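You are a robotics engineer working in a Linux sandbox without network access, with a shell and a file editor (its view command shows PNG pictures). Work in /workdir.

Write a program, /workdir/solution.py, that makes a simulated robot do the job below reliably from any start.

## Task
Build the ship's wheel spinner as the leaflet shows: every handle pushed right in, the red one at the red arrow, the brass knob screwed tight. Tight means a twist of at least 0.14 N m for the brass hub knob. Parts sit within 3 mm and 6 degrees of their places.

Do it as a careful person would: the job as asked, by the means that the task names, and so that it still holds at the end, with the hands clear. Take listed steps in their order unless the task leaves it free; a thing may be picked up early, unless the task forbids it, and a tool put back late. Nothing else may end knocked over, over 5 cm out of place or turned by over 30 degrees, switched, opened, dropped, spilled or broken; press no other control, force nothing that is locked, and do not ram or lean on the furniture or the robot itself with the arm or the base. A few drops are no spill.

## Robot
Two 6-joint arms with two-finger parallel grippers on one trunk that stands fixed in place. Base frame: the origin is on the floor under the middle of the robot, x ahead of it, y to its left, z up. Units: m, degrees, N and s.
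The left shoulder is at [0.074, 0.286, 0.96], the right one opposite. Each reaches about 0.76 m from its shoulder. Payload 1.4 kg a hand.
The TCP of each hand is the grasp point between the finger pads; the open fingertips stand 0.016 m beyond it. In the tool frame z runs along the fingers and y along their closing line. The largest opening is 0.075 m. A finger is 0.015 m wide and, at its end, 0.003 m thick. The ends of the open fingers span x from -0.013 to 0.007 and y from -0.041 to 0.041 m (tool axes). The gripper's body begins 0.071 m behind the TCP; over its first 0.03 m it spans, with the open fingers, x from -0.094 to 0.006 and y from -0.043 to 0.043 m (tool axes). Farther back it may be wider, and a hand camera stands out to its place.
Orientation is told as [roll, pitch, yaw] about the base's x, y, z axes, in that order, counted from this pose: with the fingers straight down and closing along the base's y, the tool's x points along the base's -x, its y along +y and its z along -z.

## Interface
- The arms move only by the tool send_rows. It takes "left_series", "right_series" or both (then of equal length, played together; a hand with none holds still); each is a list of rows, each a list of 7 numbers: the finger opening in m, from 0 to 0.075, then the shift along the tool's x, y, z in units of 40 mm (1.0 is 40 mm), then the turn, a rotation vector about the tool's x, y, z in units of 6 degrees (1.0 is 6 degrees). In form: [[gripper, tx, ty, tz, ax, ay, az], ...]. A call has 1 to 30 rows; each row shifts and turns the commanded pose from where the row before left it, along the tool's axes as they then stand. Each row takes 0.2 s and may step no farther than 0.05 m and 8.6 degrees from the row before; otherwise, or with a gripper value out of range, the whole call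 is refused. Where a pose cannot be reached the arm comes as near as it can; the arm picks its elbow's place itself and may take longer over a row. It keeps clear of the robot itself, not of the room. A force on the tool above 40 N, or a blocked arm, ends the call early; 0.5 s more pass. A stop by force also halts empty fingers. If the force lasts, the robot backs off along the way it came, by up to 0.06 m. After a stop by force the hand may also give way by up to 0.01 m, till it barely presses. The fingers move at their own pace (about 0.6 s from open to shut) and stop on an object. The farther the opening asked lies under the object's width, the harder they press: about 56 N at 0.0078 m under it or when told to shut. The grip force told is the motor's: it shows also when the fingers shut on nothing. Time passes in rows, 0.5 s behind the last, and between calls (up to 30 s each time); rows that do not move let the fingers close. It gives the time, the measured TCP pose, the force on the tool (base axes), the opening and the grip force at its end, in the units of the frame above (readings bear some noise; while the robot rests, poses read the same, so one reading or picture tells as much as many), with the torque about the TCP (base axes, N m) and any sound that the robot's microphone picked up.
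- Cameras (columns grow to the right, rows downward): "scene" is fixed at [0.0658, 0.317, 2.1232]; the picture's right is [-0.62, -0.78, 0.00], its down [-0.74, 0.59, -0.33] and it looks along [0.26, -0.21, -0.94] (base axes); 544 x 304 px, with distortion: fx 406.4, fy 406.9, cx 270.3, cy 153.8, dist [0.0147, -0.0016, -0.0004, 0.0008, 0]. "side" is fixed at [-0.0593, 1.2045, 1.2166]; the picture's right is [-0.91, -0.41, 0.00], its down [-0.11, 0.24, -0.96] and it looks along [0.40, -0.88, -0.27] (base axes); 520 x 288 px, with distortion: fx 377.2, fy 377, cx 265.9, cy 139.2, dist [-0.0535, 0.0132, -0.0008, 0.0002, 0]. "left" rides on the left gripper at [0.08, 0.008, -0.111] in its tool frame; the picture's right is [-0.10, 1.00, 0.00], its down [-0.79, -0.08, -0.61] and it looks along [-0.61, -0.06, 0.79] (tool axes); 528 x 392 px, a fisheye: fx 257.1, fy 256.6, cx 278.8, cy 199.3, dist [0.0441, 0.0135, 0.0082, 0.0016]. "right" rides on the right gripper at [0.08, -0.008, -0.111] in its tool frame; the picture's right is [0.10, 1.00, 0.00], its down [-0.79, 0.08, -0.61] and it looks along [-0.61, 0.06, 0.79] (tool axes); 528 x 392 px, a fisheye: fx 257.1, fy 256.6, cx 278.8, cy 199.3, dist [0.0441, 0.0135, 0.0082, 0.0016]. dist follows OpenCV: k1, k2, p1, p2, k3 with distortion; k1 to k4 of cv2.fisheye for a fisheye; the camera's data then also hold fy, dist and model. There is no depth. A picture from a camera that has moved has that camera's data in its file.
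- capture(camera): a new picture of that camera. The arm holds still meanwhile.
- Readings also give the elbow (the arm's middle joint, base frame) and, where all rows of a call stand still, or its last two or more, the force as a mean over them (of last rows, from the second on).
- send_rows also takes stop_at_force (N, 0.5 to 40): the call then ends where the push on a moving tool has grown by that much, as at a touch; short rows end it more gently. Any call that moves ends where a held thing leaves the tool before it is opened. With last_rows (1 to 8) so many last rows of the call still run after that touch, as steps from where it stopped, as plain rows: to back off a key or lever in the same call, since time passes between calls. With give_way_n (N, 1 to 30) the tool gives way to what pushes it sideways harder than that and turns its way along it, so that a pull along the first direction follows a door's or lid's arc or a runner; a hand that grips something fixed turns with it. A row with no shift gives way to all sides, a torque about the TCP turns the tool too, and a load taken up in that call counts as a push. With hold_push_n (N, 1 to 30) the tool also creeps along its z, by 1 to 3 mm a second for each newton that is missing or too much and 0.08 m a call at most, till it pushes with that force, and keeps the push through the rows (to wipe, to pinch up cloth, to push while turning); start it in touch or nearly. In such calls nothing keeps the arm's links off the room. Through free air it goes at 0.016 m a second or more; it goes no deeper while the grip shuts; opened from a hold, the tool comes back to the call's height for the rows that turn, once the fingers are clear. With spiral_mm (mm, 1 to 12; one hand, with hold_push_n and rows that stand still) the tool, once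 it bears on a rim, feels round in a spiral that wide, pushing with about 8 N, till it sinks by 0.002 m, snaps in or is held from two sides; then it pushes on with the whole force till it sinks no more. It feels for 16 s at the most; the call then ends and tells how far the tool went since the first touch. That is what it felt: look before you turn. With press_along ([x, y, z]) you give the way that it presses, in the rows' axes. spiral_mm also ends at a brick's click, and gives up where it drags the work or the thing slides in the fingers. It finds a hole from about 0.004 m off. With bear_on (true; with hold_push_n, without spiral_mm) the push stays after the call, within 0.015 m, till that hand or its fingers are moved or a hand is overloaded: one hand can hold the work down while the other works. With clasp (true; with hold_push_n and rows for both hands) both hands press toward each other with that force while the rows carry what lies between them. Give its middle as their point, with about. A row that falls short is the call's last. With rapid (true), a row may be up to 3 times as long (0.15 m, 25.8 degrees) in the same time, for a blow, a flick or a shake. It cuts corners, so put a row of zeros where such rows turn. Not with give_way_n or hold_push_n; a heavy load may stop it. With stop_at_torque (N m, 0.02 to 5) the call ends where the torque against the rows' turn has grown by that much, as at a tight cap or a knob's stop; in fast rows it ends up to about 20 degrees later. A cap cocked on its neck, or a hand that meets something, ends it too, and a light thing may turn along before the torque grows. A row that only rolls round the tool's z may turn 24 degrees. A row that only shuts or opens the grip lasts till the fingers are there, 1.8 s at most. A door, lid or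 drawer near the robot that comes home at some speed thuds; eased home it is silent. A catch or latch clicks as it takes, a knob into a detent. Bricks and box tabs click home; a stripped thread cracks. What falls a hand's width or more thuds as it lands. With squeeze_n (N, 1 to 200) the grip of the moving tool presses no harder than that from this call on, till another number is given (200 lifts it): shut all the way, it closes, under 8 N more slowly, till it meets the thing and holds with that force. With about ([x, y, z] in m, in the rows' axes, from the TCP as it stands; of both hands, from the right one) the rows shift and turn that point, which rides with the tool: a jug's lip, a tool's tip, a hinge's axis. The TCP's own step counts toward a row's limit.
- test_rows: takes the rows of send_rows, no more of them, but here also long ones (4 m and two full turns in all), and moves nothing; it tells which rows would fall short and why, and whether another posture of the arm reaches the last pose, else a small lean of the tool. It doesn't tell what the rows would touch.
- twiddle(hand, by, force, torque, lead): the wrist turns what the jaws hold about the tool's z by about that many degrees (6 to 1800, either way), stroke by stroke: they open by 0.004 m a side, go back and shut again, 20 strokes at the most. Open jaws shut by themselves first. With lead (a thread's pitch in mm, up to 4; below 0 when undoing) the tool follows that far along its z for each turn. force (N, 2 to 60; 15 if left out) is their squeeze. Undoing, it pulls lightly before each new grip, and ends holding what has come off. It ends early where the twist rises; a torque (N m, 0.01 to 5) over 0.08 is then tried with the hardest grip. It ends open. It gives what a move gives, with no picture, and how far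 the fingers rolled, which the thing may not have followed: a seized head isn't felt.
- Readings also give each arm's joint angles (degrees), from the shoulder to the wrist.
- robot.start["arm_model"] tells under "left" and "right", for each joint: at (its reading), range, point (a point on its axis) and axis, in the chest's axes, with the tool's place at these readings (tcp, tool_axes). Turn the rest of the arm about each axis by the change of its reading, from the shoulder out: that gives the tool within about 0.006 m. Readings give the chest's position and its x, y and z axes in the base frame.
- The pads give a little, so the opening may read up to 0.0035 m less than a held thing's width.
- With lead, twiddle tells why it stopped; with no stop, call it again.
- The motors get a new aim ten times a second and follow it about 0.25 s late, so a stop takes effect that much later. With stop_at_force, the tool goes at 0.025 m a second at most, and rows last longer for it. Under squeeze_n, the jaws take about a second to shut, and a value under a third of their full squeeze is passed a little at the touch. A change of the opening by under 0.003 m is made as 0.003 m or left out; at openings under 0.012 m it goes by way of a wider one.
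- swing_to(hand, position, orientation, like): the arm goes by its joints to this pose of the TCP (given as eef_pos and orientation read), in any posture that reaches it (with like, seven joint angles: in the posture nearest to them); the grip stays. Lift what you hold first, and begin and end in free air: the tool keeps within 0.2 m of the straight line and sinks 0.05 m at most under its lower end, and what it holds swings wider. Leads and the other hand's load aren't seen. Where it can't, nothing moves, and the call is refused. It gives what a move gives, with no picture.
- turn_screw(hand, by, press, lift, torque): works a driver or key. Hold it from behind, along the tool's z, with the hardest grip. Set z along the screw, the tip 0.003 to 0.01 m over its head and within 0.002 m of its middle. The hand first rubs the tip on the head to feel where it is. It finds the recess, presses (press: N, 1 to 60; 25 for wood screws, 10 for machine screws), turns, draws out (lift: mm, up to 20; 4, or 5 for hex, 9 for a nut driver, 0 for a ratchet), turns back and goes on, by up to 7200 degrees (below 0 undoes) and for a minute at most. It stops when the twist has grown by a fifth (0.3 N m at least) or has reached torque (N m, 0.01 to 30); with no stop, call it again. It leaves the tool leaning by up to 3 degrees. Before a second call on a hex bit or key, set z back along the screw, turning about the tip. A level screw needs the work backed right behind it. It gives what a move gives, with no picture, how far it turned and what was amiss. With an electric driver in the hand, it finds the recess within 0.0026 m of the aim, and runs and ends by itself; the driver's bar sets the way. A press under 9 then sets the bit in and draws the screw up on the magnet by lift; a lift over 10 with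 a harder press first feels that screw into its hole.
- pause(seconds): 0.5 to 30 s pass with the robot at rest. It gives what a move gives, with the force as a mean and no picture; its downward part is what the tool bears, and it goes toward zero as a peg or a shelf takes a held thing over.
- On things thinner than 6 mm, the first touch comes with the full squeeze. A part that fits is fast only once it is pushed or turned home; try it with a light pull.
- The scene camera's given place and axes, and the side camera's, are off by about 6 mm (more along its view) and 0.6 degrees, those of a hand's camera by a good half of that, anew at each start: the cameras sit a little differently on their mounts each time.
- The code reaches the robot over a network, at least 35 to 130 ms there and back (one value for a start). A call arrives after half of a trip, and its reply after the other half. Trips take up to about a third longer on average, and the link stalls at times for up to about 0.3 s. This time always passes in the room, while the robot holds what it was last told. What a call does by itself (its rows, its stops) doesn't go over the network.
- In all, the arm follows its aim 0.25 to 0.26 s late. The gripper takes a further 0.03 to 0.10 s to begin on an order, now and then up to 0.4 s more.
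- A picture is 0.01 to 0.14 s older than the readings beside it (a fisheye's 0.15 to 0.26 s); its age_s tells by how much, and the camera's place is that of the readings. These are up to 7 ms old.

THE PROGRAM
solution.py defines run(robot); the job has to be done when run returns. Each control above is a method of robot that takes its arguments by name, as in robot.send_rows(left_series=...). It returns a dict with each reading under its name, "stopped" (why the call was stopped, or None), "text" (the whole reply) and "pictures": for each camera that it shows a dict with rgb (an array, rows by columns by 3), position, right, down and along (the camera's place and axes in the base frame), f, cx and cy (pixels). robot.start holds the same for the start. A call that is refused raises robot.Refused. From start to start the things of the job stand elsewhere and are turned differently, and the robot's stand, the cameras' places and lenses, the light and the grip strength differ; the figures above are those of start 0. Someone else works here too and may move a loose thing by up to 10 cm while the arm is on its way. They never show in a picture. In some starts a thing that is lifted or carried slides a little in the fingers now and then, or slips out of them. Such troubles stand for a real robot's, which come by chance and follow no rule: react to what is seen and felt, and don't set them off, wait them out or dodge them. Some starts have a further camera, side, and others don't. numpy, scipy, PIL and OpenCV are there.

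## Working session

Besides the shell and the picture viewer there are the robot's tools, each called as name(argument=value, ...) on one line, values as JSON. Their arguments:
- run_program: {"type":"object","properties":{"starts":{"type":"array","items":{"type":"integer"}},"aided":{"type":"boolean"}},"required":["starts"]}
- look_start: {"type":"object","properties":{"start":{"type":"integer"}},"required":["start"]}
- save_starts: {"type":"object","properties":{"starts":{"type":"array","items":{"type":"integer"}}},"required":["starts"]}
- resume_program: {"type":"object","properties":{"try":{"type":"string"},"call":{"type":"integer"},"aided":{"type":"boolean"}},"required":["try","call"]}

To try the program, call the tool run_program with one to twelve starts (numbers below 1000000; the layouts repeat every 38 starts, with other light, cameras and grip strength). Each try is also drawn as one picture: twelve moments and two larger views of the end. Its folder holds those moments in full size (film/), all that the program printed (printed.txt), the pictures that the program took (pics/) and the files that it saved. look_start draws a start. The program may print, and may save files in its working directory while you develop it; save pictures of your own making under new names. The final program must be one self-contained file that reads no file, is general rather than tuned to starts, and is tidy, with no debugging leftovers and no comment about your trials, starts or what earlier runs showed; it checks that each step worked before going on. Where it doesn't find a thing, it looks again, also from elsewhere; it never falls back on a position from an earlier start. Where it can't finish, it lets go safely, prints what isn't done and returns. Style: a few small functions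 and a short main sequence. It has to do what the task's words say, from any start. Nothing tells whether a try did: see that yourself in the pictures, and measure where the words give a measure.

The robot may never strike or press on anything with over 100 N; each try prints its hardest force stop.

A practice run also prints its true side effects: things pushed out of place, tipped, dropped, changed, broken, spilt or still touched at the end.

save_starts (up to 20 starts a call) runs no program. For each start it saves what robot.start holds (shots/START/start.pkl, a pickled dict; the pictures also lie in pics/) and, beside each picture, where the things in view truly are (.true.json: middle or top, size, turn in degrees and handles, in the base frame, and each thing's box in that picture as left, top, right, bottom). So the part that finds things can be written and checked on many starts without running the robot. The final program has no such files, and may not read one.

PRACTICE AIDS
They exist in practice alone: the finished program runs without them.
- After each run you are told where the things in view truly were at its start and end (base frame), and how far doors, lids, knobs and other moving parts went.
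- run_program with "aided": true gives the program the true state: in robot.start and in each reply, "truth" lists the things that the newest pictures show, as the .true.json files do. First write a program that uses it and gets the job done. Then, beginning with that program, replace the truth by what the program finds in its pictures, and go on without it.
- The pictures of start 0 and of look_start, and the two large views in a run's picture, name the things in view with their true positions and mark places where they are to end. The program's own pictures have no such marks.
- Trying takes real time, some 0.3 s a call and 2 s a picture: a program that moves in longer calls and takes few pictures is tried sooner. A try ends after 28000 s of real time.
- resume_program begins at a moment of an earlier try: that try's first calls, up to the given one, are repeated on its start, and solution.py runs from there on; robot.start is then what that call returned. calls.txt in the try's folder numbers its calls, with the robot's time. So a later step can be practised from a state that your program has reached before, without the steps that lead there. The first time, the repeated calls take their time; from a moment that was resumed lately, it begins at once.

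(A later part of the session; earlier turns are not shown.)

```bash
cd /workdir; wc -l src/*; cat build.sh; cat hooks.py; cat runs/022_start0/log.txt; ls runs/022_start0 runs/022_start0/pics
```

```text
   94 src/a_geom.py
   47 src/b_view.py
  142 src/c_fit.py
  101 src/d_models.py
  121 src/e_search.py
  141 src/f_hand.py
  235 src/g_job.py
  186 src/h_knob.py
  192 src/i_handles.py
 1259 total
#!/bin/bash
# build.sh [exp/file.py] : dev build; build.sh final : clean build
cd /workdir
if [ "$1" == "final" ]; then cat src/*.py | grep -v '^ *say(' > solution.py
else cat src/*.py $1 hooks.py > solution.py; fi
python3 -m py_compile solution.py && wc -l solution.py


# ======== dev hooks
import pickle as _pk, time as _time, traceback as _tb
np.set_printoptions(precision=4, suppress=True, linewidth=200)
_LOG = dict(calls=[], fits=[], notes=[])
def desc(T): return f"{(T[:3,3]*1e3).round(1)} tilt {np.degrees(np.cross(Z,T[:3,2]))[:2].round(1)} yaw {azimuth(T[:3,0]):.1f}"
class _Proxy:
    def __init__(s, r): s._r = r; s.n = 0; s.start = r.start; s.Refused = r.Refused; s.last = r.start
    def __getattr__(s, k):
        f = getattr(s._r, k)
        def g(**a):
            s.n += 1
            try: r = f(**a)
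            except s.Refused as e:
                say(f'  {k} REFUSED {e}'); _LOG['calls'].append((s.n, k, a, dict(text=str(e)))); raise
            _LOG['calls'].append((s.n, k, a, {x: y for x, y in r.items() if x != 'pictures'}))
            if k != 'capture': s.last = r
            else: s.truth = r.get('truth'); s.pic = s.n
            if r.get('stopped') and VERBOSE: say(f'  {k} stopped: {str(r["stopped"])[:160]}')
            return r
        return g
VERBOSE = True
_fit = fit
def fit(view, guess, model, slack, spans):
    T, q = _fit(view, guess, model, slack, spans)
    if hasattr(view, 'tag') and getattr(model, '__name__', '') != 'fingers_model':
        _LOG['fits'].append(dict(tag=view.tag, pose=view.pose.copy(), clear=cv2.imencode('.png', np.uint8(view.clear * 255))[1], guess=guess, T=T, q=q, model=getattr(model, '__name__', '?')))
    return T, q
_look = Hand.look
def _look2(self, *a, **k):
    v = _look(self, *a, **k); v.tag = (self.robot.n, self.name)
    _LOG['notes'].append(dict(tag=v.tag, pose=v.pose.copy(), tool=self.pose, read=self.read, mount=self.mount, width=self.width, truth=self.robot.truth))
    return v
Hand.look = _look2
_F = None
def say(*a):
    global _F
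    if _F is None: _F = open('log.txt', 'w')
    print(f'#{_P.n}', *a, file=_F, flush=True)
_run = run
def run(robot):
    global _P
    _P = _Proxy(robot); t = _time.process_time()
    try: _run(_P)
    except Exception: print(_tb.format_exc())
    print('calls', _P.n, 'cpu', round(_time.process_time() - t), 'robot time', _P.last.get('time_s'))
    _pk.dump(_LOG, open('log.pkl', 'wb'))

def restore(robot, run, n):
    log = _pk.load(open(f'/workdir/runs/{run}/log.pkl', 'rb')); hands = []
    model = _pk.load(open('/workdir/shots/0/start.pkl', 'rb'))
    for name in ('left', 'right'):
        note = [x for x in log['notes'] if x['tag'][1] == name and x['tag'][0] <= n][-1]
        h = Hand.__new__(Hand); h.robot, h.name = robot, name
        h.root = np.array(model["chest position"]) + np.array(model["arm_model"][name]["point"][0]) * [1, 1, 0]
        h.tilt = note['tool'][:3, :3] @ note['read'][:3, :3].T; h.offset = note['tool'][:3, 3] - note['read'][:3, 3]
        h.mount = h.told_mount = note['mount']; h.mounts = [(2, h.mount)] * 30
        rows = [c[2][name + '_series'] for c in log['calls'] if c[0] <= n and name + '_series' in c[2]]
        h.opening = rows[-1][-1][0] if rows else OPEN
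        h.note(robot.start); hands.append(h)
    return hands, log
def true(name):
    return next((t for t in _P.truth or [] if t['name'].startswith(name)), None)
def truly(name):
    t = true(name)
    return t and f"<{name[:4]} {t['centre'][0]*1e3:.0f} {t['centre'][1]*1e3:.0f} {t['centre'][2]*1e3:.0f} y{t['yaw']:.0f} t{t['tilt']}>"
def truly_in():
    w = true('ship'); H = [t for t in _P.truth or [] if 'wheel handle' in t['name']]
    if not w or not H: return ''
    d = [np.array(t['centre']) - w['centre'] for t in H]
    return '<depths ' + ' '.join(f'{117 - np.hypot(*v[:2]) * 1e3:.1f}/{v[2]*1e3:.0f}' for v in d if np.hypot(*v[:2]) < .17) + '>'
#0 == survey
#3     handle board 0.97 [ 517.1 -212.1  772.3] tilt [ 1.2 -2.3] yaw -2.8
#6     base 1.0 [519.7  86.1 779.1] tilt [-3.6 -1.6] yaw 168.7
#6 == mount_wheel
#9     wheel 0.92 [485.2 411.4 791. ] tilt [ 2.4 -1.8] yaw -21.0
#9 grip [150, -1, 10] -64
#13     wheel 0.89 [484.6 409.3 792.3] tilt [ 0.4 -0.5] yaw -21.1
#16     wheel 0.79 [484.2 408.7 791.7] tilt [-0.   0.1] yaw -21.2
#20 take 0.0218 0.0014
#25     wheel 0.77 [515.9  93.3 883.3] tilt [ 0. -1.] yaw -64.3
#25     base 1.0 [521.6  88.2 779.8] tilt [-3.1  1.4] yaw 168.3
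#25   over seat [-8.2 -0.5 57.5] tilt [ 3.1 -2.5] yaw -64.3 <numb 515 97 797 y-84 t0> <ship 508 99 868 y-129 t4>
#28     wheel 0.76 [523.3  95.6 881. ] tilt [0.7 0.2] yaw -64.3
#28     base 0.99 [524.2  94.3 776. ] tilt [0.1 0.1] yaw 168.6
#28   over seat [-1.1  1.6 59. ] tilt [0.5 0.1] yaw -64.3 <numb 515 97 797 y-84 t0> <ship 515 100 870 y-129 t0>
#32     wheel 0.8 [523.9  94.2 863.9] tilt [-0.2  0. ] yaw -64.4
#32     base 1.0 [524.6  94.  776.4] tilt [ 0.1 -0.1] yaw 168.6
#32   over seat [-0.6  0.3 41.5] tilt [-0.3  0.1] yaw -64.4 <numb 515 97 797 y-84 t0> <ship 515 98 852 y-129 t1>
#38     wheel 0.79 [524.5  94.  850.5] tilt [-0.  -0.1] yaw -63.9
#38     base 1.0 [524.4  92.8 776.2] tilt [ 0.2 -0.1] yaw 168.4
#38   over seat [ 0.3  1.5 28.3] tilt [-0.2  0. ] yaw -63.9 <numb 515 97 797 y-84 t0> <ship 516 99 839 y-129 t0>
#44     wheel 0.76 [526.3  91.6 853.6] tilt [-0.  -0.4] yaw -64.3
#44     base 1.0 [523.6  92.  775.6] tilt [-0.1  0.2] yaw 168.4
#44   over seat [ 2.4 -0.5 32. ] tilt [ 0.1 -0.6] yaw -64.3 <numb 515 97 797 y-84 t0> <ship 518 97 843 y-129 t1>
#50     wheel 0.76 [522.2  92.9 847.3] tilt [0.2 0.5] yaw -63.9
#50     base 0.97 [524.6  93.  776.3] tilt [ 0.  -0.2] yaw 168.6
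#50   over seat [-2.2  0.  25. ] tilt [0.2 0.7] yaw -63.9 <numb 515 97 797 y-84 t0> <ship 513 98 836 y-129 t1>
#53     wheel 0.79 [525.1  92.5 850.8] tilt [-0.3  0. ] yaw -64.0
#53     base 1.0 [524.5  93.4 776.3] tilt [-0.1  0.1] yaw 168.6
#53   over seat [ 0.6 -1.  28.5] tilt [-0.2 -0.1] yaw -64.0 <numb 515 97 797 y-84 t0> <ship 516 96 839 y-129 t0>
#56     wheel 0.81 [524.   93.2 850.3] tilt [-0.1  0.1] yaw -64.0
#56     base 0.99 [524.7  93.9 776. ] tilt [ 0.  -0.1] yaw 168.6
#56   over seat [-0.6 -0.7 28.3] tilt [-0.1  0.1] yaw -64.0 <numb 515 97 797 y-84 t0> <ship 515 97 839 y-129 t0>
#59     wheel 0.77 [525.2  93.5 851.2] tilt [-0.1 -0.2] yaw -64.2
#59     base 1.0 [524.4  93.4 775.5] tilt [0.1 0.1] yaw 168.5
#59   over seat [ 0.8  0.2 29.7] tilt [-0.2 -0.2] yaw -64.2 <numb 515 97 797 y-84 t0> <ship 516 98 841 y-129 t0>
#62     wheel 0.77 [523.7  92.6 836.4] tilt [-0.4 -0.2] yaw -64.2
#62     base 0.99 [523.9  92.5 775.8] tilt [-0.1  0. ] yaw 168.4
#62   over seat [-0.3  0.  14.6] tilt [-0.3 -0.2] yaw -64.2 <numb 515 97 797 y-84 t0> <ship 515 97 826 y-129 t0>
#67     base 0.98 [524.8  94.4 776.2] tilt [0.1 0.1] yaw 168.6
#67     wheel 0.75 [524.7  94.  822. ] tilt [-0.2 -0.1] yaw -64.3
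#67   spinner [ 0.3  0.3 46. ] tilt [0.1 0.1] yaw 127.1 <numb 515 97 797 y-84 t0> <ship 515 97 811 y-129 t0>
#67 == fit_knob
#67 lean, swing 20 50
#72     handle board 0.93 [ 513.5 -211.   771.7] tilt [ 0.2 -0.1] yaw -2.7
#72     knob 0.65 [ 626.4 -184.1  769. ] tilt [-0.  0.] yaw 2.7
#72   knob [ 626.3 -184.2  769. ] tilt [-0.  0.] yaw -2.6 <bras 625 -181 781 y-116 t0>
#72 pass 30 [405.5 -19.9 760. ] tilt [0. 0.] yaw -2.8
#76     handle board 0.91 [ 511.4 -206.1  771.4] tilt [0.6 0.1] yaw -2.3
#76     knob 0.64 [ 625.  -178.4  769. ] tilt [-0.  0.] yaw -1.1
#76   knob [ 625.  -178.4  769. ] tilt [-0.  0.] yaw -0.7 <bras 625 -181 781 y-116 t0>
#79     handle board 0.92 [ 510.7 -206.4  768.8] tilt [0.3 0.2] yaw -2.0
#79     knob 0.62 [ 623.9 -176.9  769. ] tilt [-0.  0.] yaw -0.1
#79   knob [ 623.8 -176.5  769. ] tilt [-0.  0.] yaw -0.5 <bras 625 -181 781 y-116 t0>
#83 take 0.0307 0.0019
#85   held [ 1.7  0.1 21.9] tilt [ -0.2 -28.6] yaw -165.4
#86   send_rows stopped: stopped in row 3 (right hand): the held thing left the tool; the commanded pose is now the measured one
#86 FAILED fit_knob something slipped out of the right hand
#90 == fit_knob
#90 lean, swing 20 50
#94     handle board 0.94 [ 497.6 -209.6  763.1] tilt [0.4 0.6] yaw -2.7
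#94     knob 0.0 [405.5 -19.9 760. ] tilt [0. 0.] yaw -2.8
#97     handle board 0.98 [ 495.8 -212.4  765.3] tilt [0.1 0.9] yaw -3.0
#97     knob 0.0 [405.5 -19.9 760. ] tilt [0. 0.] yaw -2.8
#100     handle board 0.97 [ 505.4 -216.1  773.1] tilt [-1. -1.] yaw -2.7
#100     knob 0.0 [405.5 -19.9 760. ] tilt [0. 0.] yaw -2.8
#103     handle board 0.93 [ 501.9 -207.   768.1] tilt [0.9 0.3] yaw -2.5
#103     knob 0.0 [405.5 -19.9 760. ] tilt [0. 0.] yaw -2.8
#103 FAILED fit_knob the knob is not to be seen
#105 == fit_knob
#105 lean, swing 20 50
#109     handle board 0.94 [ 500.2 -210.9  769. ] tilt [-0.  0.] yaw -2.6
#109     knob 0.0 [405.5 -19.9 760. ] tilt [0. 0.] yaw -2.8
#112     handle board 1.0 [ 496.5 -212.5  764.9] tilt [0.1 1. ] yaw -2.9
#112     knob 0.0 [405.5 -19.9 760. ] tilt [0. 0.] yaw -2.8
#115     handle board 0.97 [ 505.9 -215.9  773.2] tilt [-0.9 -1.3] yaw -2.8
#115     knob 0.0 [405.5 -19.9 760. ] tilt [0. 0.] yaw -2.8
#118     handle board 0.94 [ 501.6 -206.7  768.2] tilt [0.8 0.3] yaw -2.5
#118     knob 0.0 [405.5 -19.9 760. ] tilt [0. 0.] yaw -2.8
#118 FAILED fit_knob the knob is not to be seen
#120 == fit_knob
#120 lean, swing 20 50
#124     handle board 0.95 [ 499.8 -210.9  768.5] tilt [-0.  0.] yaw -2.6
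#124     knob 0.0 [405.5 -19.9 760. ] tilt [0. 0.] yaw -2.8
#127     handle board 1.0 [ 496.5 -212.8  765.3] tilt [0.2 0.9] yaw -3.1
#127     knob 0.0 [405.5 -19.9 760. ] tilt [0. 0.] yaw -2.8
#130     handle board 0.97 [ 505.6 -216.5  773.2] tilt [-1.  -1.2] yaw -2.7
#130     knob 0.0 [405.5 -19.9 760. ] tilt [0. 0.] yaw -2.8
#133     handle board 0.94 [ 501.6 -207.3  768.3] tilt [0.8 0.3] yaw -2.6
#133     knob 0.0 [405.5 -19.9 760. ] tilt [0. 0.] yaw -2.8
#133 FAILED fit_knob the knob is not to be seen
runs/022_start0:
calls.txt
film
film.png
log.pkl
log.txt
pics
printed.txt
solution.py

runs/022_start0/pics:
000_left.json
000_left.png
000_right.json
000_right.png
000_scene.json
000_scene.png
000_side.json
000_side.png
003_right.json
003_right.png
007_left.json
007_left.png
011_left.json
011_left.png
016_left.json
016_left.png
019_left.json
019_left.png
030_left.json
030_left.png
034_left.json
034_left.png
038_left.json
038_left.png
045_left.json
045_left.png
052_left.json
052_left.png
059_left.json
059_left.png
063_left.json
063_left.png
066_left.json
066_left.png
070_left.json
070_left.png
073_left.json
073_left.png
079_left.json
079_left.png
086_right.json
086_right.png
090_right.json
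090_right.png
094_right.json
094_right.png
101_right.json
101_right.png
112_right.json
112_right.png
116_right.json
116_right.png
119_right.json
119_right.png
123_right.json
123_right.png
130_right.json
130_right.png
134_right.json
134_right.png
137_right.json
137_right.png
140_right.json
140_right.png
147_right.json
147_right.png
151_right.json
151_right.png
154_right.json
154_right.png
157_right.json
157_right.png
```

```bash
cd /workdir; cat src/a_geom.py src/b_view.py src/c_fit.py src/d_models.py
```

```text
from collections import namedtuple
from copy import copy
from itertools import product

import cv2
import numpy as np
from scipy.ndimage import gaussian_filter1d, map_coordinates
from scipy.optimize import least_squares
from scipy.spatial.transform import Rotation

X, Y, Z = np.eye(3)
OPEN = 0.075


# ---------------------------------------------------------------- geometry

def pose(position=(0, 0, 0), rotation=np.eye(3)):
    T = np.eye(4)
    T[:3, :3], T[:3, 3] = rotation, position
    return T


def shift(x=0.0, y=0.0, z=0.0):
    return pose((x, y, z))


def turn(axis, degrees):
    return pose(rotation=Rotation.from_rotvec(np.radians(degrees) * np.asarray(axis, float)).as_matrix())


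def above(T, height):
    return shift(z=height) @ T


def about(centre, degrees):
    """A turn about the upright through a pose."""
    return shift(*centre[:3, 3]) @ turn(Z, degrees) @ shift(*-centre[:3, 3])


def inv(T):
    return pose(-T[:3, :3].T @ T[:3, 3], T[:3, :3].T)


def apply(T, points):
    return np.asarray(points, float) @ T[:3, :3].T + T[:3, 3]


def apart(A, B):
    return np.hypot(*(A[:2, 3] - B[:2, 3]))


def rotvec(T):
    return Rotation.from_matrix(T[:3, :3]).as_rotvec()


def nudge(step):
    return pose(step[:3], Rotation.from_rotvec(step[3:6]).as_matrix())


def unit(v):
    return v / np.maximum(np.linalg.norm(v, axis=-1, keepdims=True), 1e-12)


def wrap(degrees, period=360.0):
    return (degrees + period / 2) % period - period / 2


def azimuth(v):
    return np.degrees(np.arctan2(v[1], v[0]))


def yaw(T):
    return azimuth(T[:3, 0])


def tilt(T):
    return np.degrees(np.arccos(np.clip(T[2, 2], -1, 1)))


def upright(T, height):
    """A pose stood level at a height."""
    return shift(*T[:2, 3], height) @ turn(Z, yaw(T))


def radial(degrees):
    a = np.radians(degrees)
    return np.stack([np.cos(a), np.sin(a), 0 * a], -1)


DOWN = turn(Y, 180)


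def tool_pose(position, orientation):
    return pose(position, Rotation.from_euler("xyz", orientation, degrees=True).as_matrix()) @ DOWN


# ---------------------------------------------------------------- pictures

class View:
    """A picture with its camera, placed in the base frame as the robot reads it."""

    def __init__(self, picture):
        self.rgb = picture["rgb"].astype(np.float32)
        axes = np.column_stack([picture[k] for k in ("right", "down", "along")])
        self.pose = pose(picture["position"], Rotation.from_matrix(axes).as_matrix())
        self.focal = np.array([picture["f"], picture.get("fy", picture["f"])])
        self.middle = np.array([picture["cx"], picture["cy"]])
        self.dist = np.asarray(picture.get("dist", np.zeros(5)), float)
        self.fisheye = picture.get("model") == "fisheye"
        self.clear = np.ones(self.rgb.shape[:2], np.float32)

    def project(self, points):
        p = apply(inv(self.pose), points)
        if self.fisheye:
            r = np.maximum(np.hypot(p[..., 0], p[..., 1]), 1e-9)
            t = np.minimum(np.arctan2(r, p[..., 2]), 1.5)
            xy = p[..., :2] * (t * np.polyval([*self.dist[3::-1], 1], t * t) / r)[..., None]
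        else:
            k1, k2, p1, p2, k3 = self.dist
            x, y = np.moveaxis(p[..., :2] / np.maximum(p[..., 2:], 1e-3), -1, 0)
            r2 = np.minimum(x * x + y * y, 2.0)
            g = 1 + r2 * (k1 + r2 * (k2 + r2 * k3))
            xy = np.stack([x * g + 2 * p1 * x * y + p2 * (r2 + 2 * x * x),
                           y * g + 2 * p2 * x * y + p1 * (r2 + 2 * y * y)], -1)
        return xy * self.focal + self.middle

    def sample(self, image, pixels):
        return map_coordinates(image, [pixels[..., 1], pixels[..., 0]], order=1, cval=0.0)

    def plan(self, centre, half, step):
        """The picture laid onto the centre pose's xy plane, and where that plane is seen."""
        line = np.arange(-round(half / step), round(half / step) + 1) * step
        x, y = np.meshgrid(line, line)
        pixels = self.project(apply(centre, np.stack([x, y, 0 * x], -1))).astype(np.float32)
        return [cv2.remap(image, pixels, None, cv2.INTER_LINEAR) for image in (self.rgb, self.clear)]

    def without(self, T, shapes, margin=2):
        """This view with some shapes masked out."""
        view = copy(self)
        view.clear = self.clear * (1 - silhouette(self, T, shapes, margin))
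        return view


def redness(rgb):
    return rgb[..., 0]


def lightness(rgb):
    return 40 * np.log(rgb[..., 0] + 12)


def yellowness(rgb):
    return rgb[..., 1] - rgb[..., 2]


def warmth(rgb):
    return (rgb[..., 0] - rgb[..., 2]) / 2


def brownness(rgb):
    return rgb[..., 0] - 1.3 * rgb[..., 1]


def scarlet(rgb):
    return rgb[..., 0] - 2 * rgb[..., 1]


def ratio(rgb, a, b):
    return np.log((rgb[..., a] + 8) / (rgb[..., b] + 8))


def brassiness(rgb):
    return 50 * np.clip(ratio(rgb, 1, 2), -1, 1.4)


def greenness(rgb):
    return rgb[..., 1]


def liveliness(rgb):
    return rgb.max(-1) - rgb.min(-1) / 2


def circle(radius, height=0.0, first=0.0, last=360.0, count=48):
    return radial(np.linspace(first, last, count)) * radius + Z * height


def segment(a, b, count):
    return np.linspace(a, b, count)


def box(low, high):
    return np.stack(np.meshgrid(*zip(low, high)), -1).reshape(-1, 3)


def lathe(profile):
    """Corners of a turned shape about z, from (height, radius) pairs."""
    return np.vstack([circle(r, z, count=37)[:-1] for z, r in profile])


def outline(view, T, corners, gap=3.0):
    """The silhouette of a convex shape, anticlockwise as seen, with a point every `gap` pixels."""
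    rays = unit(corners - apply(inv(T), view.pose[:3, 3]))
    ahead = unit(unit(rays).max(0) + unit(rays).min(0))
    right = unit(np.cross(ahead, np.eye(3)[np.argmin(abs(ahead))]))
    flat = rays @ np.column_stack([right, np.cross(right, ahead)]) / np.maximum(rays @ ahead, 0.02)[:, None]
    order = cv2.convexHull(np.float32(1000 * flat), returnPoints=False).ravel()
    order = np.r_[order, order[0]]
    way = np.r_[0, np.cumsum(np.linalg.norm(np.diff(rays[order], axis=0), axis=1))] * view.focal[0]
    at = np.linspace(0, way[-1], max(int(way[-1] / gap), 12))
    return np.column_stack([np.interp(at, way, c) for c in corners[order].T])


def flanks(view, T, profile, count):
    """The two side edges of a shape turned about x, from (x, radius) pairs."""
    along = np.linspace(profile[0][0], profile[-1][0], count)
    radius = np.interp(along, *zip(*profile))
    eye = apply(inv(T), view.pose[:3, 3])
    half = np.arccos(np.clip((radius + np.gradient(radius, along) * (eye[0] - along)) / np.hypot(*eye[1:]), -0.5, 0.5))
    angles = [np.arctan2(eye[2], eye[1]) + side * half for side in (1, -1)]
    return [np.column_stack([along, radius * np.cos(a), radius * np.sin(a)])[::way] for a, way in zip(angles, (1, -1))]


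def silhouette(view, T, shapes, margin=0):
    mask = np.zeros(view.clear.shape, np.uint8)
    for corners in shapes:
        pixels = view.project(apply(T, outline(view, T, corners)))
        cv2.fillPoly(mask, [np.round(pixels * 16).astype(np.int32)], 1, shift=4)
    grow = cv2.dilate if margin > 0 else cv2.erode
    return grow(mask, np.ones((2 * abs(margin) + 1,) * 2, np.uint8)).astype(np.float32)


def seek_edges(view, T, lines, span):
    """For each model point the strongest edge across its line.

    A line is (points, colour measure, mask or None); the measure is higher on its left as seen.
    Returns the points, the edges' pixels, their normals, and which points have an edge.
    """
    offsets = np.arange(-span - 2, span + 2.01, 0.5)
    found = []
    for points, measure, free in lines:
        pixels = view.project(apply(T, points))
        normals = unit(np.gradient(pixels, axis=0))[:, ::-1] * [1, -1]
        across = pixels[:, None] + normals[:, None] * offsets[:, None]
        colours = np.stack([view.sample(view.rgb[..., c], across) for c in range(3)], -1)
        slope = 2 * gaussian_filter1d(measure(colours), 1.5, axis=1, order=1, mode="nearest")
        peak = np.argmax((slope * (1 - 0.4 * (offsets / span) ** 2))[:, 4:-4], axis=1) + 4
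        rows = np.arange(len(peak))
        a, b, c = (slope[rows, peak + k] for k in (-1, 0, 1))
        offset = offsets[peak] + 0.5 * np.clip(0.5 * (a - c) / np.minimum(a - 2 * b + c, -1e-6), -2, 2)
        edges = pixels + normals * offset[:, None]
        clear = view.clear if free is None else view.clear * free
        seen = view.sample(clear, pixels) > 0.99
        good = (b > 2.5) & (b > 0.95 * np.maximum(a, c)) & (view.sample(view.clear, edges) > 0.99)
        found.append((points[seen], edges[seen], normals[seen], good[seen]))
    return [np.concatenate(part) for part in zip(*found)]


def fit(view, guess, model, slack, spans):
    """Moves a model onto the edges in a picture.

    `slack` is how far the guess may be off along and about its own axes (m and degrees).
    Returns the pose and the share of the model's visible edge points that agree with it.
    """
    slack = np.r_[slack[:3], np.radians(slack[3:])]
    step, share = np.zeros(6), 0.0
    for span in spans:
        lines = model(view, guess @ nudge(step))
        points, edges, normals, good = seek_edges(view, guess @ nudge(step), lines, span)
        if good.sum() < 10:
            return guess, 0.0

        def misses(s):
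            return np.sum((view.project(apply(guess @ nudge(s), points)) - edges) * normals, axis=1)

        for _ in range(6):
            miss = misses(step)
            slopes = np.column_stack([(misses(step + 1e-5 * e) - miss) / 1e-5 for e in np.eye(6)])
            weight = good / (1 + (miss / max(span / 4, 0.5)) ** 2) ** 1.5
            step = step - np.linalg.solve(slopes.T * weight @ slopes + np.diag(slack ** -2),
                                          slopes.T * weight @ miss + step / slack ** 2)
        share = np.sum(good & (abs(misses(step)) < 0.8)) / max(len(good), 0.25 * sum(len(line[0]) for line in lines), 20)
    return guess @ nudge(step), share


# ---------------------------------------------------------------- the parts

TABLE = 0.76
DISC_TOP, BOARD_TOP = TABLE + 0.016, TABLE + 0.009
WHEEL_THICK, WHEEL_TOP = 0.022, 0.046       # the top of the mounted wheel, over the disc
STUD_TOP = 0.059
RIM_IN, RIM_OUT = 0.066, 0.086
CRADLE = 0.019                              # a handle's axis over its board
COLLAR, PEG_TIP = 0.016, 0.031              # along a handle, from its middle

BOARD_SHAPE = box((-0.12, -0.135, -0.009), (0.12, 0.135, 0))
POST = [lathe([(0, 0.0265), (0.012, 0.015)]), lathe([(0.012, 0.015), (0.024, 0.016)]),
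        lathe([(0.024, 0.007), (STUD_TOP, 0.005)])]
KNOB_SHAPE = lathe([(0, 0.009), (0.006, 0.0152), (0.0177, 0.0158), (0.023, 0.0122), (0.025, 0.004)])
BULB, NECK, PEG = (apply(turn(Y, 90), lathe(profile)) for profile in (
    [(-0.031, 0.005), (-0.024, 0.009), (-0.007, 0.0083), (0.0085, 0.0052)],
    [(0.0085, 0.0052), (0.012, 0.0075), (COLLAR, 0.0075)],
    [(COLLAR, 0.005), (0.030, 0.005), (PEG_TIP, 0.004)]))
HANDLE_SHAPES = [BULB, NECK, PEG]
RIM_HULL = lathe([(0, 0.0845), (-0.002, 0.0867), (-0.02, 0.0867), (-WHEEL_THICK, 0.0855)])
HUB = lathe([(0, 0.022), (-WHEEL_THICK, 0.022)])
SPOKE_PROFILE = [(0.022, 0.0065), (0.027, 0.0065), (0.0315, 0.0045), (0.0445, 0.007), (0.058, 0.0045), (0.062, 0.0065)]
SPOKE_AXES = [turn(Z, a) @ shift(z=-WHEEL_THICK / 2) for a in range(0, 360, 60)]
SPOKES = [apply(axis @ turn(Y, 90), lathe(SPOKE_PROFILE)) for axis in SPOKE_AXES]
RIM = [np.vstack([circle(r, z, a, a + 20, 3) for r in (RIM_IN, RIM_OUT) for z in (0, -WHEEL_THICK)])
       for a in range(0, 360, 20)]
WHEEL_SHAPES = RIM + SPOKES + [HUB]

# A finger in the tool's axes: at each z, the x of its slanted edge and its thickness.
FINGER_Z = np.array([-62, -41, -25, -13, -1, 5, 12, 16]) / 1000
FINGER_BACK = np.array([-58, -43, -33, -25.7, -18.1, -13.3, -7.3, -3]) / 1000
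FINGER_THICK = np.array([27, 19.4, 12.7, 7.7, 5.5, 4.4, 3.1, 2.5]) / 1000


def finger_edge(z, side, opening, outer):
    x = np.full(len(z), 0.006) if outer else np.interp(z, FINGER_Z, FINGER_BACK)
    return np.column_stack([x, side * (opening / 2 + outer * np.interp(z, FINGER_Z, FINGER_THICK)), z])


def gripper_shapes(opening):
    shapes = [box((-0.094, -0.06, -0.105), (0.008, 0.06, -0.061))]
    for side in (1, -1):
        for z in (FINGER_Z[:4], FINGER_Z[3:]):
            outer = finger_edge(z, side, opening, True)
            inner = outer * [1, 0, 1] + [0, side * opening / 2, 0]
            shapes.append(np.vstack([outer, inner, finger_edge(z, side, opening, False)]))
    return shapes


def fingers_model(view, T):
    lines = []
    for side in (1, -1):
        lines.append((finger_edge(np.linspace(0.011, -0.03, 24), side, OPEN, False)[::-side], liveliness, None))
        lines.append((finger_edge(np.linspace(0.012, -0.04, 36), side, OPEN, True)[::side], liveliness, None))
    return lines


def base_model(view, T):
    """The dial's white border and the edges of its eight fields."""
    free = 1 - silhouette(view, T, POST, 2)
    lines = [(circle(0.109, count=140), redness, free)]
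    for k in range(8):
        lines.append((segment(0.032 * radial(45 * k), 0.102 * radial(45 * k), 24)[::1 if k % 2 else -1], redness, free))
    return lines


def board_model(view, T):
    return [(outline(view, T, BOARD_SHAPE, 4), warmth, None)]


def hole_edge(angle):
    around = np.linspace(2 * np.pi, 0, 25)
    return apply(turn(Z, angle), np.column_stack(
        [np.full(25, RIM_OUT), 0.0054 * np.cos(around), 0.0054 * np.sin(around) - WHEEL_THICK / 2]))


def wheel_model(view, T):
    """The outline, the brass inlay, the spokes and the holes that face the camera."""
    lines = [(outline(view, T, RIM_HULL, 6), brownness, None),
             (circle(0.080, count=120), yellowness, None), (circle(0.0735, count=120)[::-1], yellowness, None)]
    free = 1 - silhouette(view, T, RIM + [HUB, lathe([(0, 0.017), (0.035, 0.017)])], 2)
    for axis in SPOKE_AXES:
        lines += [(apply(axis, edge), brownness, free) for edge in flanks(view, T @ axis, SPOKE_PROFILE, 20)]
    eye = apply(inv(T), view.pose[:3, 3])
    for angle in range(0, 360, 60):
        if unit(eye - RIM_OUT * radial(angle)) @ radial(angle) > 0.45:
            lines.append((hole_edge(angle), lightness, None))
    return lines


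def handle_model(view, T):
    bulb, neck = (1 - silhouette(view, T, [shape], 1) for shape in (BULB, NECK))
    return [(outline(view, T, BULB, 2), brownness, neck), (outline(view, T, NECK, 2), brownness, bulb)]


def knob_model(view, T):
    """The knob's outline, and the near side of its shoulder."""
    near = azimuth(apply(inv(T), view.pose[:3, 3]))
    return [(outline(view, T, KNOB_SHAPE, 2), brassiness, None), (circle(0.0155, 0.0177, near - 55, near + 55, 16), greenness, None)]
```

```bash
cd /workdir; cat src/e_search.py src/f_hand.py
```

```text
# ---------------------------------------------------------------- searching

def match(image, seen, template, weight):
    """Normalised correlation of a template with the seen part of an image, lower where little is seen."""
    def over(a, b):
        return cv2.filter2D(np.float64(a), -1, np.float64(b), borderType=cv2.BORDER_CONSTANT)

    count = np.maximum(over(seen, weight), 1e-6)
    mean_i, mean_t = over(seen * image, weight) / count, over(seen, weight * template) / count
    spread_i = over(seen * image ** 2, weight) / count - mean_i ** 2
    spread_t = over(seen, weight * template ** 2) / count - mean_t ** 2
    both = over(seen * image, weight * template) / count - mean_i * mean_t
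    return both / np.sqrt((np.abs(spread_i) + 0.004) * (np.abs(spread_t) + 1e-3)) * np.sqrt(count / weight.sum())


def search(view, near, reach, part, count):
    """The likeliest poses of a part within `reach` of a pose, in that pose's plane."""
    rgb, seen = view.plan(near, reach + part.size, part.step)
    image = part.tone(rgb)
    line = np.arange(-round(part.size / part.step), round(part.size / part.step) + 1) * part.step
    grid = np.stack([*np.meshgrid(line, line), np.zeros((len(line),) * 2)], -1)
    eye = apply(inv(near), view.pose[:3, 3])
    scores = np.array([match(image, seen, *part.draw(*np.moveaxis(apply(back, grid), -1, 0)[:2], apply(back, eye)))
                       for back in (turn(Z, -a) for a in part.yaws)])
    rows, columns = (np.indices(image.shape) - len(image) // 2) * part.step
    best = np.where(np.hypot(rows, columns) <= reach, scores.max(0), -1)
    found = []
    for _ in range(count):
        at = np.unravel_index(np.argmax(best), best.shape)
        if best[at] > 0.25:
            found.append(near @ shift(columns[at], rows[at]) @ turn(Z, part.yaws[np.argmax(scores[:, at[0], at[1]])]))
        best[np.hypot(rows - rows[at], columns - columns[at]) < 0.028] = -1
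    return found


def draw_base(x, y, eye):
    r, field = np.hypot(x, y), (np.degrees(np.arctan2(y, x)) // 45 % 4).astype(int)
    return np.where(r < 0.109, np.array([0.5, 1, 0.1, 1])[field], 0.05), (r > 0.035) & (r < 0.13)


def draw_board(x, y, eye):
    beyond = np.maximum(abs(x) - 0.12, abs(y) - 0.135)
    return 1.0 * (beyond < 0), abs(beyond) < 0.03


def draw_shapes(shapes, margin):
    """Draws what the shapes cover of their xy plane, seen from the eye, and a margin (mm) around it."""
    def draw(x, y, eye):
        image = np.zeros((601, 601), np.uint8)
        for corners in shapes:
            flat = eye[:2] + (corners[:, :2] - eye[:2]) * eye[2] / np.maximum(eye[2] - corners[:, 2:], 0.01)
            cv2.fillConvexPoly(image, cv2.convexHull(np.int32(flat * 1000 + 300.5)), 1)
        at = np.int32(y * 1000 + 300.5), np.int32(x * 1000 + 300.5)
        return 1.0 * image[at], cv2.distanceTransform(1 - image, cv2.DIST_L2, 3)[at] < margin
    return draw


def dial_tone(rgb):
    return rgb[..., 0] / 200


def pine_tone(rgb):
    return np.clip(ratio(rgb, 0, 2) + 0.8, 0, 1)


def brown_tone(rgb):
    return np.clip((ratio(rgb, 0, 1) - 0.25) / 0.4, 0, 1)


def brass_tone(rgb):
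    return np.clip((ratio(rgb, 1, 2) - 0.6) / 0.6, 0, 1)


# How a part is searched for (its tone, its picture, half that picture's size, its grain, its turns),
# and then fitted (its edges, how far off the search may be, the share of the edges that must agree).
Part = namedtuple("Part", "name tone draw size step yaws model slack enough")
LOOSE = [0.015, 0.015, 0.015, 5, 5, 8]
FLAT = [0.01, 0.01, 0.0001, 0.1, 0.1, 8]
BASE = Part("base", dial_tone, draw_base, 0.13, 0.004, range(0, 180, 10), base_model, LOOSE, 0.7)
BOARD = Part("handle board", pine_tone, draw_board, 0.2, 0.006, range(-30, 31, 6), board_model, LOOSE, 0.6)
WHEEL = Part("wheel", brown_tone, draw_shapes(WHEEL_SHAPES, 20), 0.14, 0.003, range(-30, 30, 6), wheel_model, LOOSE, 0.5)
KNOB = Part("knob", brass_tone, draw_shapes([KNOB_SHAPE], 14), 0.07, 0.002, [0], knob_model, FLAT, 0.4)
HANDLE = Part("handle", brown_tone, draw_shapes([BULB, NECK], 8), 0.05, 0.002, range(0, 360, 15), handle_model, FLAT, 0.45)


def track(view, part, guess, slack=None):
    """Fits a part near a guess, searching first narrowly and then more widely for its edges."""
    slack = part.slack if slack is None else slack
    return max((fit(view, guess, part.model, slack, spans) for spans in ((5, 3, 2, 2), (16, 12, 8, 5, 3, 2, 2))),
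               key=lambda found: found[1])


def find(view, part, near, reach, count=2):
    """The places of a part that the picture bears out, the best first: (pose, share) pairs."""
    found = []
    for T, share in sorted((track(view, part, T) for T in search(view, near, reach, part, count)), key=lambda f: -f[1]):
        if share >= part.enough and all(apart(T, other) > 0.035 for other, _ in found):
            found.append((T, share))
    return found


def sight(view, part, near, reach=0.13):
    """The pose of a part that was last seen at `near`, or None."""
    T, share = track(view, part, near)
    if share < part.enough + 0.15:
        T, share = max([(T, share)] + find(view, part, near, reach), key=lambda found: found[1])
    say('   ', part.name, round(share, 2), desc(T))
    return T if share >= part.enough else None


def arrow_marks(view, T):
    """How red the wheel's inlay is over each spoke."""
    spots = np.array([apply(turn(Z, a), box((0.0735, -0.002, 0), (0.078, 0.002, 0))) for a in range(0, 360, 60)])
    return np.mean(view.sample(ratio(view.rgb, 0, 1) * view.clear, view.project(apply(T, spots))), axis=1)


def is_red(view, T):
    back = apply(T, segment((-0.024, 0, 0), (-0.012, 0, 0), 7))
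    return np.median(view.sample(ratio(view.rgb, 0, 1), view.project(back))) > 0.85


# ---------------------------------------------------------------- the hands

class Failed(Exception):
    """A step did not work out."""


def held_pose(position, heading, lean):
    """A tool pose whose fingers lean away from the camera, toward `heading`, and close level."""
    return shift(*position) @ turn(Z, heading) @ turn(Y, -lean) @ DOWN


class Hand:
    """One arm with its camera. Its poses are the readings, corrected by what it last saw at rest."""

    def __init__(self, robot, name):
        self.robot, self.name = robot, name
        self.root = np.array(robot.start["chest position"]) + np.array(robot.start["arm_model"][name]["point"][0]) * [1, 1, 0]
        self.tilt, self.offset, self.opening = np.eye(3), np.zeros(3), OPEN
        self.held = self.taken_at = None        # a held thing in the tool's axes, and the reading where it was taken
        self.note(robot.start)
        self.told_mount = inv(self.read) @ View(robot.start["pictures"][name]).pose
        self.mounts = []
        self.find_mount(robot.start["pictures"][name])

    def note(self, reply):
        self.read = tool_pose(reply[f"{self.name}_eef_pos"], reply[f"{self.name}_orientation"])
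        self.width = reply[f"{self.name}_gripper_width"]
        self.force = np.array(reply[f"{self.name}_wrist_force"])
        self.torque = np.array(reply[f"{self.name}_torque"])
        self.stopped = reply["stopped"]

    @property
    def pose(self):
        return pose(self.read[:3, 3] + self.offset, self.tilt @ self.read[:3, :3])

    def as_read(self, T):
        return pose(T[:3, 3] - self.offset, self.tilt.T @ T[:3, :3])

    def bearing(self, T):
        return azimuth(T[:3, 3] - self.root)

    def ease(self, T):
        """How many degrees the joints keep from their limits, and the elbow from straight, at a tool pose."""
        T = self.as_read(T)
        wrist = apply(T, (-0.0435, 0, -0.167)) - self.root
        arm = turn(Z, -azimuth(wrist))
        wrist, (x, _, z) = apply(arm, wrist), (arm @ T)[:3, :3].T
        lean = np.arctan2(z[0], -z[2])
        out, up = wrist[0] - 0.02 - 0.074 * np.sin(lean), wrist[2] + 0.074 * np.cos(lean)
        bend = (out ** 2 + up ** 2 - 0.264 ** 2 - 0.252 ** 2) / (2 * 0.264 * 0.252)
        if bend >= 1:
            return -28 - 100 * (bend - 1)
        bend = np.arccos(bend)
        forearm = np.arctan2(up, out) - np.arctan2(0.264 * np.sin(bend), 0.252 + 0.264 * np.cos(bend))
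        pitch = np.degrees(forearm - lean) + 76.2
        roll = np.degrees(np.arccos(np.clip(-x @ (np.cos(lean), 0, np.sin(lean)), -1, 1)))
        return min(np.degrees(bend) - 28, 88 - abs(pitch), 88 - np.degrees(np.arcsin(abs(z[1]))), 118 - roll)

    def play(self, path, **options):
        """Runs through tool poses, one row each."""
        poses = [self.read] + [self.as_read(T) for T in path]
        steps = [inv(a) @ b for a, b in zip(poses, poses[1:])]
        rows = [[float(v) for v in (self.opening, *step[:3, 3] / 0.04, *np.degrees(rotvec(step)) / 6)] for step in steps]
        for first in range(0, len(rows), 30):
            self.note(self.robot.send_rows(**{f"{self.name}_series": rows[first:first + 30]}, **options))
            if self.held is not None and self.width < 0.008:
                self.held = None
                raise Failed(f"something slipped out of the {self.name} hand")
            if self.stopped:
                break

    def line(self, target, step=0.02):
        start = self.pose
        way, spin = target[:3, 3] - start[:3, 3], rotvec(inv(start) @ target)
        count = int(max(np.linalg.norm(way) / step, np.degrees(np.linalg.norm(spin)) / 7)) + 1
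        return [shift(*way * f) @ start @ nudge(np.r_[0, 0, 0, spin * f]) for f in np.arange(1, count + 1) / count]

    def miss(self, target):
        step = inv(self.pose) @ target
        return max(np.linalg.norm(step[:3, 3]), 0.05 * np.linalg.norm(rotvec(step)))

    def move(self, target, within=0.004, step=0.02):
        for _ in range(4):
            self.play(self.line(target, step))
            if self.miss(target) < within:
                return
            if self.stopped:
                raise Failed(f"the {self.name} hand was stopped on its way")
        if self.miss(target) > 0.015:
            raise Failed(f"the {self.name} hand does not reach its aim")

    def travel(self, target, height, within=0.004):
        """Goes to a pose, crossing at a height if it is not near."""
        if apart(self.pose, target) > 0.03:
            if self.pose[2, 3] < height - 0.01:
                self.move(above(self.pose, height - self.pose[2, 3]), 0.012)
            if target[2, 3] < height - 0.01:
                self.move(above(target, height - target[2, 3]), 0.012)
        self.move(target, within)

    def push(self, direction, force, rows):
        self.play([self.pose] * rows, hold_push_n=force, press_along=(self.pose[:3, :3].T @ direction).tolist())

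    def grip(self, opening):
        if opening > 0:
            self.held = None
        self.opening = opening
        self.play([self.pose] * 3)

    def find_mount(self, picture):
        """Places the camera on the hand by where it sees the open fingers."""
        view = View(picture)
        view.pose = self.told_mount
        for step in ((0, 0, 0), (3, 0, -4), (-3, 0, 4), (0, 3, 0), (0, -3, 0)):
            T, share = fit(view, shift(*np.array(step) / 1000), fingers_model, [0.005] * 3 + [0.3] * 3, (10, 6, 3, 2))
            self.mounts.append((share, inv(T) @ self.told_mount))
        self.mount = max(self.mounts, key=lambda found: found[0])[1]

    def look(self):
        self.note(self.robot.pause(seconds=0.5))
        picture = self.robot.capture(camera=self.name)["pictures"][self.name]
        if self.width > OPEN - 0.0005 and len(self.mounts) < 20:
            self.find_mount(picture)
        view = View(picture)
        view.pose = self.pose @ self.mount
        view.clear = 1 - silhouette(view, self.pose, gripper_shapes(self.width), 3)
        rows, columns = np.indices(view.clear.shape)
        view.clear[np.hypot(columns - view.middle[0], rows - view.middle[1]) > 300] = 0
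        view.clear = cv2.erode(view.clear, np.ones((3, 3)), borderValue=0)
        return view

    def level(self, view, T, height):
        """Corrects the hand and its view by a thing seen at T that truly lies level at `height`."""
        before, tcp = self.pose, self.pose[:3, 3]
        righting = nudge(np.r_[0, 0, 0, np.cross(T[:3, 2], Z)])
        self.tilt = righting[:3, :3] @ self.tilt
        self.offset[2] += height - (tcp + apply(righting, T[:3, 3] - tcp))[2]
        view.pose = self.pose @ inv(before) @ view.pose
        return upright(self.pose @ inv(before) @ T, height)
```

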